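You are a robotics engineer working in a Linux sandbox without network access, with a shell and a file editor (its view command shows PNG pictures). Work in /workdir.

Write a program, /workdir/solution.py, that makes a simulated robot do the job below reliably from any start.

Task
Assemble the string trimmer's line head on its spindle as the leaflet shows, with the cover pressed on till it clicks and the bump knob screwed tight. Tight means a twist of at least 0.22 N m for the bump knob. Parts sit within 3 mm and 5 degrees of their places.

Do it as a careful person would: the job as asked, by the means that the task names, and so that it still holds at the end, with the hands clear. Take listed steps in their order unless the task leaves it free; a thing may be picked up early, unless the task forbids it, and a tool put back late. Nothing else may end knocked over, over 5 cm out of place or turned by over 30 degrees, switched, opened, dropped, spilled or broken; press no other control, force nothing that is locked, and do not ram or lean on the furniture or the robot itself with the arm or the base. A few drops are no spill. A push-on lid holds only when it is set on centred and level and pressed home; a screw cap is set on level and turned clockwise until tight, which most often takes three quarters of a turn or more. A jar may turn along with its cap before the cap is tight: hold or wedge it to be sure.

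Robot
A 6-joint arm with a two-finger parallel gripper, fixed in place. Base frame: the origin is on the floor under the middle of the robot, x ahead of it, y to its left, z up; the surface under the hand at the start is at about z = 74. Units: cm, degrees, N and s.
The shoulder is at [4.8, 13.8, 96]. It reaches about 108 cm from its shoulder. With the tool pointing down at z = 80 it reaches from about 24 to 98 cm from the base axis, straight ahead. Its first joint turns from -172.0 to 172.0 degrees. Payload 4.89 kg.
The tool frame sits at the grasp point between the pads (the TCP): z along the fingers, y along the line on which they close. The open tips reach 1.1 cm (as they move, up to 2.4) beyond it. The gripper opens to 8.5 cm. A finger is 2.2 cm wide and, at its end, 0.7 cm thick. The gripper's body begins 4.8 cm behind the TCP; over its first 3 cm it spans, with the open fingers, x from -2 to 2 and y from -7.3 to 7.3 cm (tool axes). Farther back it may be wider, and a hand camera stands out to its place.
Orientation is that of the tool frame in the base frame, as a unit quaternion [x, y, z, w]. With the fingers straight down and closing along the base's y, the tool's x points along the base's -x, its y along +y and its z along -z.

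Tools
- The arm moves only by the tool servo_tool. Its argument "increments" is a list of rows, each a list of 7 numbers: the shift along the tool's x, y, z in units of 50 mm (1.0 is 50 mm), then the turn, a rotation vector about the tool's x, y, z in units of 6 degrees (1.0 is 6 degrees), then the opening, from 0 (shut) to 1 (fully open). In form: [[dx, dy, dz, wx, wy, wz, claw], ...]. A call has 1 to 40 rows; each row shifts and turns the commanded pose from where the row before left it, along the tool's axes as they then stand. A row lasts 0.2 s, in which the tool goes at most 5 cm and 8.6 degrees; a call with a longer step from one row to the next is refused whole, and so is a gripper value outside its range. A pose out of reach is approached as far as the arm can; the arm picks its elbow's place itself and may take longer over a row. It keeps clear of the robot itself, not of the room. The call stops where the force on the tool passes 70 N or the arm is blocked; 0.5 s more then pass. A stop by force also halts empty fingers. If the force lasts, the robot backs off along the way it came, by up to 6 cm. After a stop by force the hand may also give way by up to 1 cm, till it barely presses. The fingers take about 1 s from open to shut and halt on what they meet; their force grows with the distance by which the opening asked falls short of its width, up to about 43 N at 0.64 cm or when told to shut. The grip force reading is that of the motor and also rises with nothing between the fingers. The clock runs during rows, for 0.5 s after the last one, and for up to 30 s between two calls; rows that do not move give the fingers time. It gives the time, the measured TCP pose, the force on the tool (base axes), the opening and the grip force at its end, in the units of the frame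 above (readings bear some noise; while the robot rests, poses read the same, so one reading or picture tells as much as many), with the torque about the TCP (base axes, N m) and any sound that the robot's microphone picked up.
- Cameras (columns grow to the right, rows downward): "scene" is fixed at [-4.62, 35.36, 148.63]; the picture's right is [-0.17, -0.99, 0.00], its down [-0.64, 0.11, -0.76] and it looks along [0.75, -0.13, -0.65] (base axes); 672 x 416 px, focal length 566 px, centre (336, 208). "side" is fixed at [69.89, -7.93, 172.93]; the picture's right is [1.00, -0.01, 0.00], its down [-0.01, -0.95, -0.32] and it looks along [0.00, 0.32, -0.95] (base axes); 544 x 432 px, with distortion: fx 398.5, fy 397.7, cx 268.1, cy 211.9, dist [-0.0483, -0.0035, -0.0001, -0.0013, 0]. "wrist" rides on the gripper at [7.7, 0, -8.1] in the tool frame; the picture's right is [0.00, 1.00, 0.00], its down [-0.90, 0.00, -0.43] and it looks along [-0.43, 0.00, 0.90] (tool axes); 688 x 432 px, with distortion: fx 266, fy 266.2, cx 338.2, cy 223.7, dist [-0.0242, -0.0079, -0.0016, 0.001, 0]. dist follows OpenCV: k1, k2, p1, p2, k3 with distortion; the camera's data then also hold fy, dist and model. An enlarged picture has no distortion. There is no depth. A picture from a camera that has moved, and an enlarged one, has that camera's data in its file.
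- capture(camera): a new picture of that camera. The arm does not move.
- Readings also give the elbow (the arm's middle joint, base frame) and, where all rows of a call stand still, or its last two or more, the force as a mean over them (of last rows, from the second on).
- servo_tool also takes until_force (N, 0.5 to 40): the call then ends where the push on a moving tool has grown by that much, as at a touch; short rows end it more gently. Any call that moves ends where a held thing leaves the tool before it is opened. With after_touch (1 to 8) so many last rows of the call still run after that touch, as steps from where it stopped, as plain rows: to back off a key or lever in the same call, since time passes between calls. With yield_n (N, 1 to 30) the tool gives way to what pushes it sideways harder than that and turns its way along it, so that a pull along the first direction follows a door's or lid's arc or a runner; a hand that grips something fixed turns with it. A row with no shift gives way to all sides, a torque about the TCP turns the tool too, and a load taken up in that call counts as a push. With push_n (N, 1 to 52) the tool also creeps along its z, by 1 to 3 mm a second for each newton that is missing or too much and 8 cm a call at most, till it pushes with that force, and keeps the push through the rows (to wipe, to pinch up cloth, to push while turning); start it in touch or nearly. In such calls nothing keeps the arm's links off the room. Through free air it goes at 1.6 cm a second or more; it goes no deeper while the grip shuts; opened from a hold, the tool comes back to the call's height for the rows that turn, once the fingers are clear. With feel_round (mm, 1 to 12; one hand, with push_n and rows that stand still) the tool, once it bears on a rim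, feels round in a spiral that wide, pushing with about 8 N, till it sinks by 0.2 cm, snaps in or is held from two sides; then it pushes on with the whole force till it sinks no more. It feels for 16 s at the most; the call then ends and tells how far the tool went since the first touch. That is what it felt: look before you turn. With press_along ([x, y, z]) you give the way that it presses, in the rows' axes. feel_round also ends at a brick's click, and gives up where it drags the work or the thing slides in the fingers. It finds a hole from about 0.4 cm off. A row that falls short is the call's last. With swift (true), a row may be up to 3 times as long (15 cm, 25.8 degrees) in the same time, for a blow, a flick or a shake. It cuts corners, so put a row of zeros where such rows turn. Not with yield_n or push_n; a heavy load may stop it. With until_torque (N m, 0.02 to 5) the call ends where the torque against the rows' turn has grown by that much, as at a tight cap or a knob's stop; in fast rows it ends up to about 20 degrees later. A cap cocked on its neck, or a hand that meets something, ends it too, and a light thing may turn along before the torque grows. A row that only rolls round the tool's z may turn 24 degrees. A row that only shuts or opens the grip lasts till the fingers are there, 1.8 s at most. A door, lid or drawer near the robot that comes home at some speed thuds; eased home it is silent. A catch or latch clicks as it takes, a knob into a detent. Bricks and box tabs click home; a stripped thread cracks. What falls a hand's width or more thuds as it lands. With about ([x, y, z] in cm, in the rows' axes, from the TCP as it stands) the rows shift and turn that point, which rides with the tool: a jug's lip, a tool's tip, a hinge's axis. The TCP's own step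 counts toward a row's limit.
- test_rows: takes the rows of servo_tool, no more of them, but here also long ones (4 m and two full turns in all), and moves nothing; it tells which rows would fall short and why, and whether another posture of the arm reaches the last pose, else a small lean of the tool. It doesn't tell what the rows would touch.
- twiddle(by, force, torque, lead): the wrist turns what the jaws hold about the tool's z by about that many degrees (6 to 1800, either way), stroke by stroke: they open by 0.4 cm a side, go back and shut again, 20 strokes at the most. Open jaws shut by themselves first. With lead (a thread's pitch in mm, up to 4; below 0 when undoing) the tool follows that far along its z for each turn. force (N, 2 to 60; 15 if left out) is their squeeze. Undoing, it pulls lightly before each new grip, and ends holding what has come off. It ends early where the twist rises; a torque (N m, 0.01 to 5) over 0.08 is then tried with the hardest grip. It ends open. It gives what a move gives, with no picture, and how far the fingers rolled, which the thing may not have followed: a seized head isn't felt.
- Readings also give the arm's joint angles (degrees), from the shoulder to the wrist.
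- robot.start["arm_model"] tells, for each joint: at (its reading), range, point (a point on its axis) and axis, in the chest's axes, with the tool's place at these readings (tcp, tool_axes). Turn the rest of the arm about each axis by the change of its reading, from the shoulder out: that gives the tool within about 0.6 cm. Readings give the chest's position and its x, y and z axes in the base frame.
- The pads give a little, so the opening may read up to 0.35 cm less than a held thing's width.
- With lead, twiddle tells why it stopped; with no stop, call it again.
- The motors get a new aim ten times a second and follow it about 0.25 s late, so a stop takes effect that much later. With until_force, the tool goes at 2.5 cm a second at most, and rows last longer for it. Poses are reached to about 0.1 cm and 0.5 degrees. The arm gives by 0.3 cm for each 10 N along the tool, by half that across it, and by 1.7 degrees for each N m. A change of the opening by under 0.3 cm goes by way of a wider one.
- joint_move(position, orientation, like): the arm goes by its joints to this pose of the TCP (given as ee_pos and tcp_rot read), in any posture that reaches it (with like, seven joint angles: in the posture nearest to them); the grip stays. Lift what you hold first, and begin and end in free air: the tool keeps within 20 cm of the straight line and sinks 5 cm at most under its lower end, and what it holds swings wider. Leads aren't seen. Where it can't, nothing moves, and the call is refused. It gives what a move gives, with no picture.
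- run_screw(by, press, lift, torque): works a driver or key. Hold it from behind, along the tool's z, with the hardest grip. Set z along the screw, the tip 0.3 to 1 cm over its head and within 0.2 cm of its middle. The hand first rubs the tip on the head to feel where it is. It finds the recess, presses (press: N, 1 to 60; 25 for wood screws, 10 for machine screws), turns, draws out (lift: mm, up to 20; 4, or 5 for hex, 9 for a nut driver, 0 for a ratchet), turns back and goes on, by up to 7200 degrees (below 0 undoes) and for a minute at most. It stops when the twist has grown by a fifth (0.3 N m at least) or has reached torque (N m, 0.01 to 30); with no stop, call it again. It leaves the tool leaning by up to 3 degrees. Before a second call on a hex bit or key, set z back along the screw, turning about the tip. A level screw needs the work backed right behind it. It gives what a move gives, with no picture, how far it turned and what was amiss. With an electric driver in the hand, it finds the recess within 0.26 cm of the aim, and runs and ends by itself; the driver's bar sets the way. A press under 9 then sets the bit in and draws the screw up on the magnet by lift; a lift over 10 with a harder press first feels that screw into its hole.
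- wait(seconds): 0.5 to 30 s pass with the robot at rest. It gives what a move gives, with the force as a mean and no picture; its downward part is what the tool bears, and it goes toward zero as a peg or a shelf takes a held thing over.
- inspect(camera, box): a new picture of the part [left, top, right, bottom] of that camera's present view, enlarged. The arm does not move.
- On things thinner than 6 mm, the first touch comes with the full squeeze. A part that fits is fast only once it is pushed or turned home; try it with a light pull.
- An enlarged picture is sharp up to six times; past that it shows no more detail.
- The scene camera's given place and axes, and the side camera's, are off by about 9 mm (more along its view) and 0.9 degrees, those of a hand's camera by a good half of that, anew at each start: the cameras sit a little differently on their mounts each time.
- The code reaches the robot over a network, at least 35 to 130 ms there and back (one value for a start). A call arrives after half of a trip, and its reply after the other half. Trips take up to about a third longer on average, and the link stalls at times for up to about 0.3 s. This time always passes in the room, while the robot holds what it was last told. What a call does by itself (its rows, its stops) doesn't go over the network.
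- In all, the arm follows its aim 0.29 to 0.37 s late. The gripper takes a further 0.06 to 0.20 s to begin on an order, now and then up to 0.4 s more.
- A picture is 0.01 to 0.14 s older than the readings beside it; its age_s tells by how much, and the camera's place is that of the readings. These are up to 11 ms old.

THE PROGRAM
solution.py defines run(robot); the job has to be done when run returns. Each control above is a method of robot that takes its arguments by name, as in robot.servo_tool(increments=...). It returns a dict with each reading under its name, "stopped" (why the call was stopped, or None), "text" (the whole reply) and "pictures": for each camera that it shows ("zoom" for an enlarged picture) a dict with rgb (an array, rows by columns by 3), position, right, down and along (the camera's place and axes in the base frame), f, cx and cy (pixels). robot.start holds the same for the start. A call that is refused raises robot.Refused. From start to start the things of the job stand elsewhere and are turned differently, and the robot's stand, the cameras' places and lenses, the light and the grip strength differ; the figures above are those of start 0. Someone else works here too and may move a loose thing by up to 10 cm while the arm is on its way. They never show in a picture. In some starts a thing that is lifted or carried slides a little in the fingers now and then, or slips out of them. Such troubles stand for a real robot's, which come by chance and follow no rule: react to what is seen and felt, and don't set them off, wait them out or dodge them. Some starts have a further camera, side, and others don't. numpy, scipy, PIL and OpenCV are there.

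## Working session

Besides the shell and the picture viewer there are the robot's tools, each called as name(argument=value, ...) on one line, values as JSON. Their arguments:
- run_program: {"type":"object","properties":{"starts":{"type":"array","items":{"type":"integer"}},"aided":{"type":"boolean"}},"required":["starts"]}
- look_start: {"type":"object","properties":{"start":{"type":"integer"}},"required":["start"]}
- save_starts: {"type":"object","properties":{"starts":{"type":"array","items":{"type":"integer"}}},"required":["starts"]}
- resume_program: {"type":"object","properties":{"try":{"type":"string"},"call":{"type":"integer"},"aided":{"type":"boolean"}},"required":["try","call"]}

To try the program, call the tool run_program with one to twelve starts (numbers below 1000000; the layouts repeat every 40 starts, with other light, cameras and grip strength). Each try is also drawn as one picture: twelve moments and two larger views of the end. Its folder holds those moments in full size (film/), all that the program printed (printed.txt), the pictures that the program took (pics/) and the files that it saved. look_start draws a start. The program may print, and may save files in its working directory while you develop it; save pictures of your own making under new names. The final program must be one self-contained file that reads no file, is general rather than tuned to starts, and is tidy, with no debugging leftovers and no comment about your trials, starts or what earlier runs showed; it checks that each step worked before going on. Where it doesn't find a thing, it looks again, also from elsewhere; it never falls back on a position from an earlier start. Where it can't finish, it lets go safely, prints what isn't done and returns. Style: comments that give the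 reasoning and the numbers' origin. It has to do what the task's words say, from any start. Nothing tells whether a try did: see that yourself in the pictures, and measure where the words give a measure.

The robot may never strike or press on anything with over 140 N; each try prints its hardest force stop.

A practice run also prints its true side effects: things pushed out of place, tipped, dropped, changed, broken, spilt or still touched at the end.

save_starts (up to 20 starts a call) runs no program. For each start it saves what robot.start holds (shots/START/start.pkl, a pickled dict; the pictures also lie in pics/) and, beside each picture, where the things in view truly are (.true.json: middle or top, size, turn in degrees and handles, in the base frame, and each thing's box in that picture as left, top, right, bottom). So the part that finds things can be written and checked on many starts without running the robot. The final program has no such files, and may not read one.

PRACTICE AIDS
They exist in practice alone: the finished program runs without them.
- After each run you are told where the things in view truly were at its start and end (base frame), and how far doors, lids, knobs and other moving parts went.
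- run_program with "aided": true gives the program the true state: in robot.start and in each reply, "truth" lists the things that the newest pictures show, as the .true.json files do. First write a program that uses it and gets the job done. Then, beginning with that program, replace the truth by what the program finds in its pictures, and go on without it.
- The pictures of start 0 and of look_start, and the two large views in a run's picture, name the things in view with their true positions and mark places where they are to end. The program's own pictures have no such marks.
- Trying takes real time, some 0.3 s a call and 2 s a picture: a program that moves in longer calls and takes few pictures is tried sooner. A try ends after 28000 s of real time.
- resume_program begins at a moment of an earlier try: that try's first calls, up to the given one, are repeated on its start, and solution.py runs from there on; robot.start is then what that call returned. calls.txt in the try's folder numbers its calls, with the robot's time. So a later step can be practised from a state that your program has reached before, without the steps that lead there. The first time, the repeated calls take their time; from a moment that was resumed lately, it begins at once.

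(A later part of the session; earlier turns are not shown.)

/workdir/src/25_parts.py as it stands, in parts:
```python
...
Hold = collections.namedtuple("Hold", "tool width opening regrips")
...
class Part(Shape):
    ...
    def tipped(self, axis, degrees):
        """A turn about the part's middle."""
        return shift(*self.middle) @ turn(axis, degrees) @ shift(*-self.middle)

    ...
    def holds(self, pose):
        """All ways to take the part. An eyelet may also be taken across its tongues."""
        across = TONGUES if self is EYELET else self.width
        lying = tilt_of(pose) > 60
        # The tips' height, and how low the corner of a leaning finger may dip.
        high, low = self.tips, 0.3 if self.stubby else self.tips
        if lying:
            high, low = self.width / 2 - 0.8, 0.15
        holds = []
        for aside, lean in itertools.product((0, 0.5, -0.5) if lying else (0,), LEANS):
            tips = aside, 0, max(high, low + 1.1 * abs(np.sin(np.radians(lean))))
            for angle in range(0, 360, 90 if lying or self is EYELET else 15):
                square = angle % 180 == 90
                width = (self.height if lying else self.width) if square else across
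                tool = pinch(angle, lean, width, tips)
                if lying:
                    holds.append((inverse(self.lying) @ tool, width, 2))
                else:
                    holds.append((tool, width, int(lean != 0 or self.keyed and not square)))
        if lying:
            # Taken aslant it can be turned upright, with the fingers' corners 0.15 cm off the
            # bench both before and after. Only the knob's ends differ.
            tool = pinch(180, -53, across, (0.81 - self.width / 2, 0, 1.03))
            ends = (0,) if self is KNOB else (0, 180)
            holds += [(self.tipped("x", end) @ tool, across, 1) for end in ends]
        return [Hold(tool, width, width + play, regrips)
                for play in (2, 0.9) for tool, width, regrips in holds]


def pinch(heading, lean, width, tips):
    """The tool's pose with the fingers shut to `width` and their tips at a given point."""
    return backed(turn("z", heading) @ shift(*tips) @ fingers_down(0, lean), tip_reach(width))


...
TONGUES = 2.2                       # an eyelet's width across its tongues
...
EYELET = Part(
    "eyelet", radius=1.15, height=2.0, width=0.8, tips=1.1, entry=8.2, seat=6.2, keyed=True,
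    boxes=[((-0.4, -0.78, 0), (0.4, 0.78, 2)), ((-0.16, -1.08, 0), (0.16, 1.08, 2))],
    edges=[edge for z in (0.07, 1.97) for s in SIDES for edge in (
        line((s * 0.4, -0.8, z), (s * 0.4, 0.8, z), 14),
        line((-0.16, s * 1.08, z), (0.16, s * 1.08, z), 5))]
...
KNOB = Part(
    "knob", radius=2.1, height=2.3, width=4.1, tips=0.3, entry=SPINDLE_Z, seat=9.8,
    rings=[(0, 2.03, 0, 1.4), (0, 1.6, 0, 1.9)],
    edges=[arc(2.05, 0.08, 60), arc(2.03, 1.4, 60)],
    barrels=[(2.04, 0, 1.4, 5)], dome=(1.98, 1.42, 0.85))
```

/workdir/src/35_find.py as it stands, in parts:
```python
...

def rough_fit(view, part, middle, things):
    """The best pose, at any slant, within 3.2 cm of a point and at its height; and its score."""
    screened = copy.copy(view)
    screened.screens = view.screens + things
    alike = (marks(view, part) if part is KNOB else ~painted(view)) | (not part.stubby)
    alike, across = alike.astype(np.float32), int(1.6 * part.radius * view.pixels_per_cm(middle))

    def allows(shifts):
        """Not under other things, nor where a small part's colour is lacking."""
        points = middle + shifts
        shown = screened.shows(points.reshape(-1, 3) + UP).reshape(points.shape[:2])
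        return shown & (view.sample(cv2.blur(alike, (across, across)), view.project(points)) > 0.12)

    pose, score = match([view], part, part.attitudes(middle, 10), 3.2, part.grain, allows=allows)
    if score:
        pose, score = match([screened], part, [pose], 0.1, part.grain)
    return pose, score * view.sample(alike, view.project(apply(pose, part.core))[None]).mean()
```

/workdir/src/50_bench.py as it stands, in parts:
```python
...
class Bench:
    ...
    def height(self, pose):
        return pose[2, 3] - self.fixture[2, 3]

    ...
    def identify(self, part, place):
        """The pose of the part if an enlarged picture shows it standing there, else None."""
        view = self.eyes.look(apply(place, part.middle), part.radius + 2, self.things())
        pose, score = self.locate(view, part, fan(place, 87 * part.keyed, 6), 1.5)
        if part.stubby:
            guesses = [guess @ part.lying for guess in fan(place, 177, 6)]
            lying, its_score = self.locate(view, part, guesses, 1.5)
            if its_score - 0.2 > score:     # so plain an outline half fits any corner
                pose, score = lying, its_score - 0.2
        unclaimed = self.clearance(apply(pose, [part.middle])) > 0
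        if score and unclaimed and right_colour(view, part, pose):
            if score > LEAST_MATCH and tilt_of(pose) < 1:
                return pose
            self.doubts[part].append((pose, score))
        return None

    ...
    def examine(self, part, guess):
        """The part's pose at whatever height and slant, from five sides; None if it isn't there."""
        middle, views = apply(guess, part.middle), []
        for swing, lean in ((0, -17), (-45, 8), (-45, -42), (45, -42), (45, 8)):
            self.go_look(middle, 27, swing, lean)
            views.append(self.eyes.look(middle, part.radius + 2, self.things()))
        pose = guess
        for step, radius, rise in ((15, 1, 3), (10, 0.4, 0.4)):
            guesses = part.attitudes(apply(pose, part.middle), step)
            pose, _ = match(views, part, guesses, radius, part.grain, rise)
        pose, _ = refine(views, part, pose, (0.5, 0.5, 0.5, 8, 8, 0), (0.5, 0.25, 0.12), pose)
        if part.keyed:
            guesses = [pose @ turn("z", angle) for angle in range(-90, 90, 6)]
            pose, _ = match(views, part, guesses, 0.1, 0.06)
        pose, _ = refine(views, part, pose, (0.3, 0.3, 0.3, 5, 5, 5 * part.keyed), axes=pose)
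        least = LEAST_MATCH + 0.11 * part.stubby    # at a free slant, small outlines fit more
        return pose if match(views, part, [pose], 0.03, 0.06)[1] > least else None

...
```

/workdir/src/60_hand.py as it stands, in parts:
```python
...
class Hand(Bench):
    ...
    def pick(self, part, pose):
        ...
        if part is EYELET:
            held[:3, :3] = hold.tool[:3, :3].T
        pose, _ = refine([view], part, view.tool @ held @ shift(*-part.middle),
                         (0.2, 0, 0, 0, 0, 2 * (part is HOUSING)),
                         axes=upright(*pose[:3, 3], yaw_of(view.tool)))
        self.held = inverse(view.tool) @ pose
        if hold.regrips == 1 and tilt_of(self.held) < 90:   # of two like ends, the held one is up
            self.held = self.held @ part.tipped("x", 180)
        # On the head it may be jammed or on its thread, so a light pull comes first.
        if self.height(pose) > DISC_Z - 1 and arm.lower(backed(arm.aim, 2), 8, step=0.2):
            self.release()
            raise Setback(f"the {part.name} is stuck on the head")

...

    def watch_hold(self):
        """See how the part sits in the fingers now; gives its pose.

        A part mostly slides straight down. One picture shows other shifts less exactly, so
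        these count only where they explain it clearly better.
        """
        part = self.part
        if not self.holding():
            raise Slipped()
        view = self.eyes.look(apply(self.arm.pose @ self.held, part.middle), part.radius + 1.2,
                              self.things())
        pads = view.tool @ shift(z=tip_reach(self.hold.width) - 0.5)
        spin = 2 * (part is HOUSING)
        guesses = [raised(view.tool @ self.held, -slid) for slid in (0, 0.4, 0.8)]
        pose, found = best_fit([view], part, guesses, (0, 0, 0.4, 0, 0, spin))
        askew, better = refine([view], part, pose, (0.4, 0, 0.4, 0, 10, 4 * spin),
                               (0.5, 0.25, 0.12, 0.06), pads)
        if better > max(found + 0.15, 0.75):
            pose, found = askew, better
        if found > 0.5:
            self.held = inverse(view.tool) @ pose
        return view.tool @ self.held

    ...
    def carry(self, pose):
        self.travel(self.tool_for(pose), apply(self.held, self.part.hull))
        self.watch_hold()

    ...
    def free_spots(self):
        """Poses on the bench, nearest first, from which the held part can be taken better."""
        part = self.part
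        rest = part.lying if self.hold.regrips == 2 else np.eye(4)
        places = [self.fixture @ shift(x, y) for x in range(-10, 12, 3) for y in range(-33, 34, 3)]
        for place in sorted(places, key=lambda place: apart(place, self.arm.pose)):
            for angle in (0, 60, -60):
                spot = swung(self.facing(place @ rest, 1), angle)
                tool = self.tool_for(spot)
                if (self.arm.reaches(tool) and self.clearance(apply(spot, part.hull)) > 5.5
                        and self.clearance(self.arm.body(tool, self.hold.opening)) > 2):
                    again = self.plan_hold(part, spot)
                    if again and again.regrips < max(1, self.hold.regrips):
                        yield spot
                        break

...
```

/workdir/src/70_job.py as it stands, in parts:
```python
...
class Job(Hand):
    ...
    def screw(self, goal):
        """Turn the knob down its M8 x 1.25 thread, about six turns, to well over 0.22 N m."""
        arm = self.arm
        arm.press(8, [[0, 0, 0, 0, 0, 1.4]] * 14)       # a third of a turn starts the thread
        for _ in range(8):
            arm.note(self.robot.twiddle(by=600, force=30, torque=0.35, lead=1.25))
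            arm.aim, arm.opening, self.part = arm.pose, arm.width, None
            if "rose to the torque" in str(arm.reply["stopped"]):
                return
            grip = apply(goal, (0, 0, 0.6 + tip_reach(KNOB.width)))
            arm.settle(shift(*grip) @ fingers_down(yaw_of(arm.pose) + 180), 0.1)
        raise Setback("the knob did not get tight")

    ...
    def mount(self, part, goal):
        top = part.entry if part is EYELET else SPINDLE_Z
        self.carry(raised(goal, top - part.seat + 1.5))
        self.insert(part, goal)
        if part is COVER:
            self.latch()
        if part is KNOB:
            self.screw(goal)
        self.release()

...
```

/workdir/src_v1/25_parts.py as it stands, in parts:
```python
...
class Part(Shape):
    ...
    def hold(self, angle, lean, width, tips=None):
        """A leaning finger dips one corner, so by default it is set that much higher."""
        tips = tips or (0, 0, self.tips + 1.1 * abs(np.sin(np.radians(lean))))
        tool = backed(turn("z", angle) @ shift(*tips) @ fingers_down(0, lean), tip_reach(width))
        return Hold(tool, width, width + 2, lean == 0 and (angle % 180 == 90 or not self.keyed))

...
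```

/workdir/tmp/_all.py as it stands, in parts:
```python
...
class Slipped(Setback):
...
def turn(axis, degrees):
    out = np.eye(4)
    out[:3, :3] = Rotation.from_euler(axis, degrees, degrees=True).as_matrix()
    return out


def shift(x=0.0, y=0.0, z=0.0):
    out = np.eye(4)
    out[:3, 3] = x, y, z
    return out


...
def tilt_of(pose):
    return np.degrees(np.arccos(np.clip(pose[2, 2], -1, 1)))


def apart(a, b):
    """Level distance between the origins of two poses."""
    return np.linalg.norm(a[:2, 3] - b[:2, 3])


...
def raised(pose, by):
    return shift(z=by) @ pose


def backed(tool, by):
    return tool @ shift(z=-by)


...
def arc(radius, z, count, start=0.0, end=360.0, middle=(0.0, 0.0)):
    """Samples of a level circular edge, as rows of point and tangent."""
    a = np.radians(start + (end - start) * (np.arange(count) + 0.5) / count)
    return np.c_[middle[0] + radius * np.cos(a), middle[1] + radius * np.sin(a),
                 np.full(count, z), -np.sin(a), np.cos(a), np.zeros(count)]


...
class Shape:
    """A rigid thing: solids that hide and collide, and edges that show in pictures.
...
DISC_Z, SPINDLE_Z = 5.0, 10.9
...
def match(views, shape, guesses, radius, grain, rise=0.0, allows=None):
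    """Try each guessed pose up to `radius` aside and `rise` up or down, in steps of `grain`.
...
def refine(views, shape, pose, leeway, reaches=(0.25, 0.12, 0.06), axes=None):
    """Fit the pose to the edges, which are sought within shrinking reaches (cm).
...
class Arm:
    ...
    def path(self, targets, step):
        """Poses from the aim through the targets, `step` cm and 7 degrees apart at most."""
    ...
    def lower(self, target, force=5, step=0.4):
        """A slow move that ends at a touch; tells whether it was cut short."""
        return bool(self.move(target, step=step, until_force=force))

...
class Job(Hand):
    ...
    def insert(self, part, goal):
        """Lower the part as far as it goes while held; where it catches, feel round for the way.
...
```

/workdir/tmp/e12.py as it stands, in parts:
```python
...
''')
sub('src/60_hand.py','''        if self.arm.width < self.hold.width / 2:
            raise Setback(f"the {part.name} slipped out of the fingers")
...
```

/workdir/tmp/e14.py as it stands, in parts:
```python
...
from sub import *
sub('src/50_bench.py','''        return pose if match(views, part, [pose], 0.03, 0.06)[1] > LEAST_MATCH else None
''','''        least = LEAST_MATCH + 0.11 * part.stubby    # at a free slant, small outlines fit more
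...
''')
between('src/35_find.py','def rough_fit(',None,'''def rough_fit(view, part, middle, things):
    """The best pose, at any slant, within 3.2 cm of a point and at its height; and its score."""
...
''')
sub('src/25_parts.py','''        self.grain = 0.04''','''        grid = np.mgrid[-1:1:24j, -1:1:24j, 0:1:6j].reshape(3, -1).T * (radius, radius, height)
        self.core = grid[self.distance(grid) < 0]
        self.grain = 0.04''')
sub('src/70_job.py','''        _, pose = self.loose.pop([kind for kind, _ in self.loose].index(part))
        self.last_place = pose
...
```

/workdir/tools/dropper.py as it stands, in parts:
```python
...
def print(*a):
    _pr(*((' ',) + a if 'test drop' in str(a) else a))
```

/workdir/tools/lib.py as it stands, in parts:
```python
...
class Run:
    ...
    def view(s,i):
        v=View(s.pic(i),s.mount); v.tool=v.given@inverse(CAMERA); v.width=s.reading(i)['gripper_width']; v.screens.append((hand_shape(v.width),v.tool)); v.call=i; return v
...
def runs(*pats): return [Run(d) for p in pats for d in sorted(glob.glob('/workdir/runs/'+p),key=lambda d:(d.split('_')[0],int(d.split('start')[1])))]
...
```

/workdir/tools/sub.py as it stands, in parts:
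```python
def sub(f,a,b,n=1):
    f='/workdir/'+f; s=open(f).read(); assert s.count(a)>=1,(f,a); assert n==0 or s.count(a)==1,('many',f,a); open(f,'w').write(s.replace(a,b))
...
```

View /workdir/tmp/a.png

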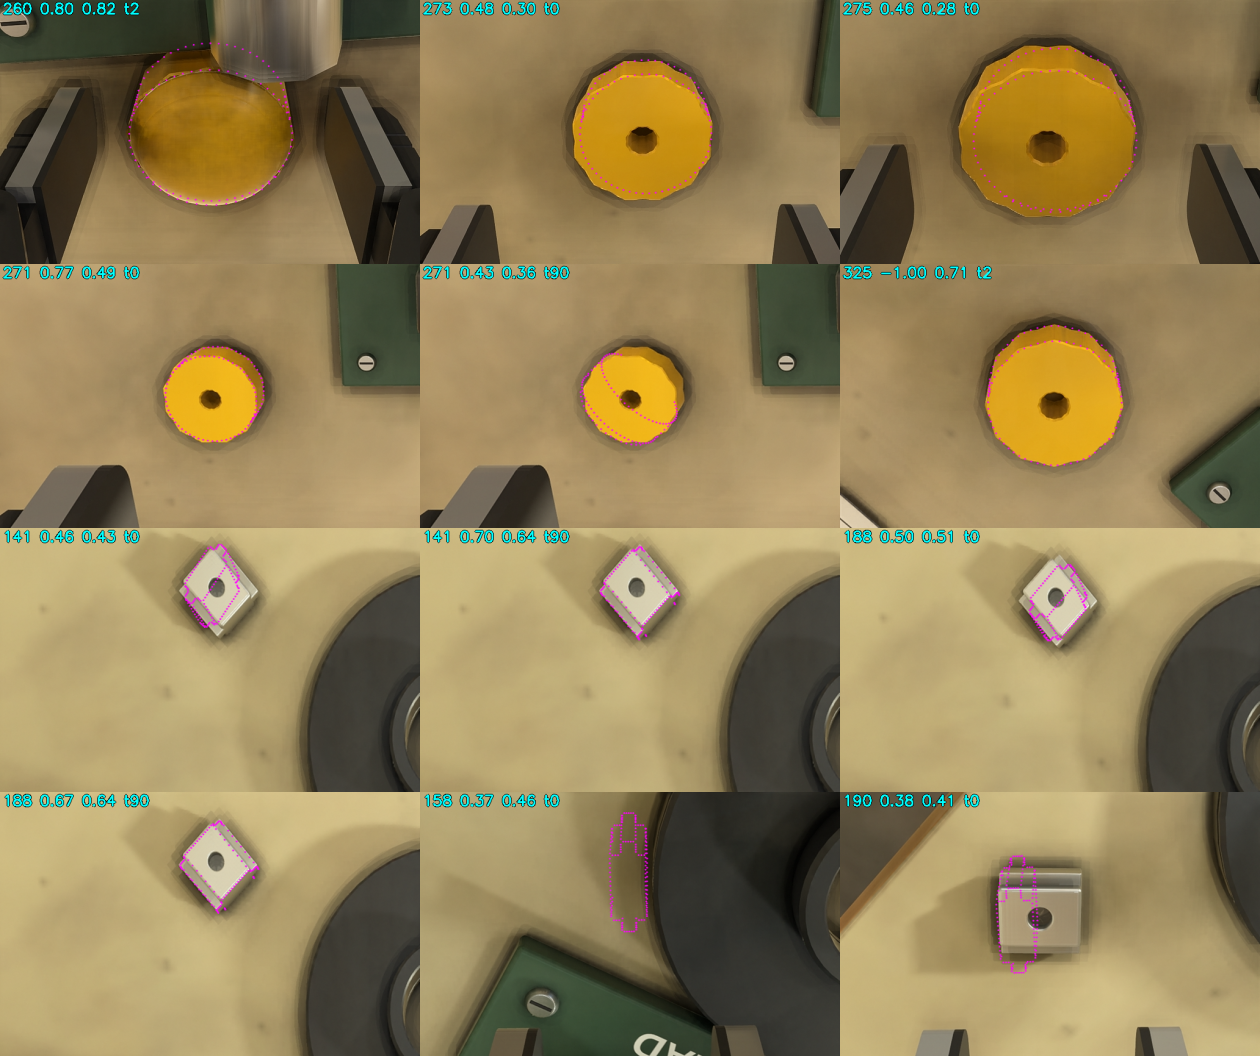

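```bash
cd /workdir && cat > tmp/t.py <<'EOF'
import sys; sys.path.insert(0,'/workdir/tools')
from lib import *
HOLE=Shape(edges=[arc(0.42,0,60)])
D={}; H=[]
for r in runs('03[2-4]_*'):
    es=[e for e in r.ev if e['kind']=='refine' and 'identify' in e['where']]
    for a,b in zip(es,es[1:]):
        if a['calls']==b['calls'] and a['match']>0.45 and a['score']>0.3:
            D.setdefault(a['shape'],[]).append((round(float(b['match']-a['match']),2),round(float(a['match']),2)))
            if a['shape']=='knob':
                H.append(round(float(match([r.view(a['calls'][0])],HOLE,[a['pose']@shift(z=1.48)@turn('y',180)],0.5,0.06)[1]),2))
for k,v in D.items(): print(k,len(v),sorted(v)[::-1][:8])
print(sorted(H)[::-1][:10])
r=Run('037_start129')
for e in r.ev:
    if e['kind']=='refine' and e['shape']=='knob' and 244<e['calls'][0]<333 and tilt_of(e['pose'])<20:
        print(e['calls'][0],e['where'][-2:],[round(float(match([r.view(c) for c in e['calls']],Shape(edges=[arc(q,0,60)]),[e['pose']@shift(z=1.48)@turn('y',180)],0.5,0.06)[1]),2) for q in (0.36,0.42,0.48)])
EOF
python tmp/t.py
```

```text
spring 28 [(-0.19, 0.61), (-0.19, 0.6), (-0.27, 0.75), (-0.27, 0.73), (-0.28, 0.8), (-0.34, 0.77), (-0.34, 0.77), (-0.36, 0.83)]
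eyelet 56 [(-0.03, 0.47), (-0.03, 0.47), (-0.14, 0.67), (-0.16, 0.7), (-0.18, 0.69), (-0.18, 0.63), (-0.18, 0.51), (-0.19, 0.54)]
knob 33 [(-0.24, 0.81), (-0.25, 0.81), (-0.26, 0.82), (-0.29, 0.81), (-0.29, 0.8), (-0.3, 0.79), (-0.33, 0.82), (-0.33, 0.76)]
[0.47, 0.47, 0.45, 0.41, 0.39, 0.38, 0.36, 0.36, 0.35, 0.34]
246 ['_ex2', 'examine'] [0.07, 0.07, 0.07]
246 ['_ex2', 'examine'] [0.07, 0.07, 0.07]
256 ['confirm', 'locate'] [0.05, 0.04, 0.04]
258 ['confirm', 'locate'] [0.02, 0.02, 0.02]
260 ['confirm', 'locate'] [0.03, 0.03, 0.03]
262 ['fetch', 'pick'] [0.02, 0.03, 0.03]
271 ['identify', 'locate'] [0.88, 0.96, 0.97]
273 ['confirm', 'locate'] [0.72, 0.92, 0.95]
275 ['confirm', 'locate'] [0.63, 0.86, 0.95]
325 ['_ex2', 'examine'] [0.83, 0.95, 0.95]
325 ['_ex2', 'examine'] [0.83, 0.95, 0.95]
```

```bash
cd /workdir && cat > tmp/e15.py <<'EOF'
import sys; sys.path.insert(0,'/workdir/tools')
from sub import *
sub('src/50_bench.py','''            if its_score - 0.2 > score:     # so plain an outline half fits any corner
                pose, score = lying, its_score - 0.2
''','''            if its_score > score:
                pose, score = lying, its_score - 0.2    # so plain an outline half fits any corner
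        pose = true_way_up([view], part, pose)
''')
sub('src/50_bench.py','if score and unclaimed and','if score > 0 and unclaimed and')
sub('src/50_bench.py','''        pose, _ = refine(views, part, pose, (0.5, 0.5, 0.5, 8, 8, 0), (0.5, 0.25, 0.12), pose)
''','''        pose = true_way_up(views, part, pose)
        pose, _ = refine(views, part, pose, (0.5, 0.5, 0.5, 8, 8, 0), (0.5, 0.25, 0.12), pose)
''')
sub('src/35_find.py','''def rough_fit(''','''def true_way_up(views, part, pose):
    """The knob's outline is much the same either way up, but only its foot has a hole."""
    if part is KNOB:
        flipped = pose @ shift(z=1.48) @ turn("y", 180)     # its fluted band stays where it is
        if match(views, KNOB_HOLE, [flipped], 0.5, 0.06, rise=0.2)[1] > 0.7 and tilt_of(pose) < 60:
            return flipped
    return pose


def rough_fit(''')
sub('src/25_parts.py','''    barrels=[(2.04, 0, 1.4, 5)], dome=(1.98, 1.42, 0.85))
''','''    barrels=[(2.04, 0, 1.4, 5)], dome=(1.98, 1.42, 0.85))

KNOB_HOLE = Shape(edges=[arc(0.46, 0, 60)])
''')
sub('src/25_parts.py','''        across = TONGUES if self is EYELET else self.width
''','''        if self is KNOB and tilt_of(pose) > 120:
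            # From its dome it is first turned on its side. The tips go 0.8 cm past its middle.
            tools = [backed(pinch(angle, lean, self.width, (0, 0, 1.6)), -0.8)
                     for lean in (-53, 37) for angle in range(0, 360, 15)]
            return [Hold(self.tipped("y", 180) @ tool, self.width, self.width + 2, 2)
                    for tool in tools]
        across = TONGUES if self is EYELET else self.width
''')
sub('src/60_hand.py','''        rest = part.lying if self.hold.regrips == 2 else np.eye(4)
''','''        # A round part is laid down with the hand uppermost.
        rolled = turn("z", 0 if part.keyed else -np.degrees(np.arctan2(*self.held[2, 1::-1])))
        rest = part.lying @ rolled if self.hold.regrips == 2 else np.eye(4)
''')
sub('src/60_hand.py','''        # On the head it may be jammed or on its thread, so a light pull comes first.
        if self.height(pose) > DISC_Z - 1 and arm.lower(backed(arm.aim, 2), 8, step=0.2):
''','''        # On the head it may be jammed, so a light pull comes first.
        on_head = self.height(pose) > DISC_Z - 1 and not self.on_thread()
        if on_head and arm.lower(backed(arm.aim, 2), 8, step=0.2):
''')
sub('src/60_hand.py','''    def watch_hold(self):
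''','''    def on_thread(self):
        """Whether the held part is the knob, sitting on the spindle's end."""
        pose = self.arm.pose @ self.held
        return self.part is KNOB and apart(pose, self.fixture) < 0.3 and tilt_of(pose) < 15

    def watch_hold(self):
''')
sub('src/70_job.py','''        top = part.entry if part is EYELET else SPINDLE_Z
        self.carry(raised(goal, top - part.seat + 1.5))
        self.insert(part, goal)
''','''        if not self.on_thread():
            top = part.entry if part is EYELET else SPINDLE_Z
            self.carry(raised(goal, top - part.seat + 1.5))
            self.insert(part, goal)
''')
sub('src/70_job.py','''            if "rose to the torque" in''','''            if arm.width < KNOB.width:      # the fingers end 0.8 cm wider than what they held
                raise Slipped()
            if "rose to the torque" in''')
EOF
python tmp/e15.py; python tools/mkresume.py 037_start129:264 037_start121:212 037_start128:111 && python build.py devwrap resume
```

```text
1609 lines
```

resume_program(try="037_start129", call=264, aided=true)

```text
start 129: the program ran to its end; ended at 570 s after 65 calls; force stops 0; side effects: lh knob is still touched; picture: runs/038_start129/film.png
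truly, at the start (base frame, cm): line head housing middle [57.7, 51.9, 76.1], turned 42.0 degrees; line eyelet middle [47.7, 54.4, 75.0], turned -160.0 degrees; line eyelet middle [30.5, 44.8, 75.0], turned -180.0 degrees; feed spring middle [24.4, 50.5, 74.7], turned -42.0 degrees; wound line spool middle [86.4, 9.9, 76.0], turned 93.0 degrees; spool cover middle [67.7, 18.6, 75.0], turned 155.0 degrees; bump knob middle [74.8, 45.6, 75.1], turned 111.0 degrees
truly, at the end (base frame, cm): line head housing middle [61.5, 34.6, 81.1], turned -45.0 degrees; line eyelet middle [58.0, 38.2, 81.2], turned 135.0 degrees; line eyelet middle [65.0, 31.1, 81.2], turned 135.0 degrees; feed spring middle [61.6, 34.7, 80.1], turned -26.0 degrees; wound line spool middle [61.5, 34.7, 81.8], turned 95.0 degrees; spool cover middle [61.5, 34.6, 82.6], turned 148.0 degrees; bump knob middle [81.0, 36.4, 75.2], turned -45.0 degrees; leaflet middle [86.5, 57.6, 87.3], turned -49.0 degrees
[55] examine knob [ 15.3 -12.5   0.3] t180 -> [ 15.1 -12.5   1.1] t180 [0.78, 0.9, 0.96, 0.96, 0.74, 0.86]
[64] Trying again: there is no room on the bench for the knob
[64] Gave up: there is no room on the bench for the knob. Not done: knob.
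[64] cpu 50.6 calls 65 time 569.7
```

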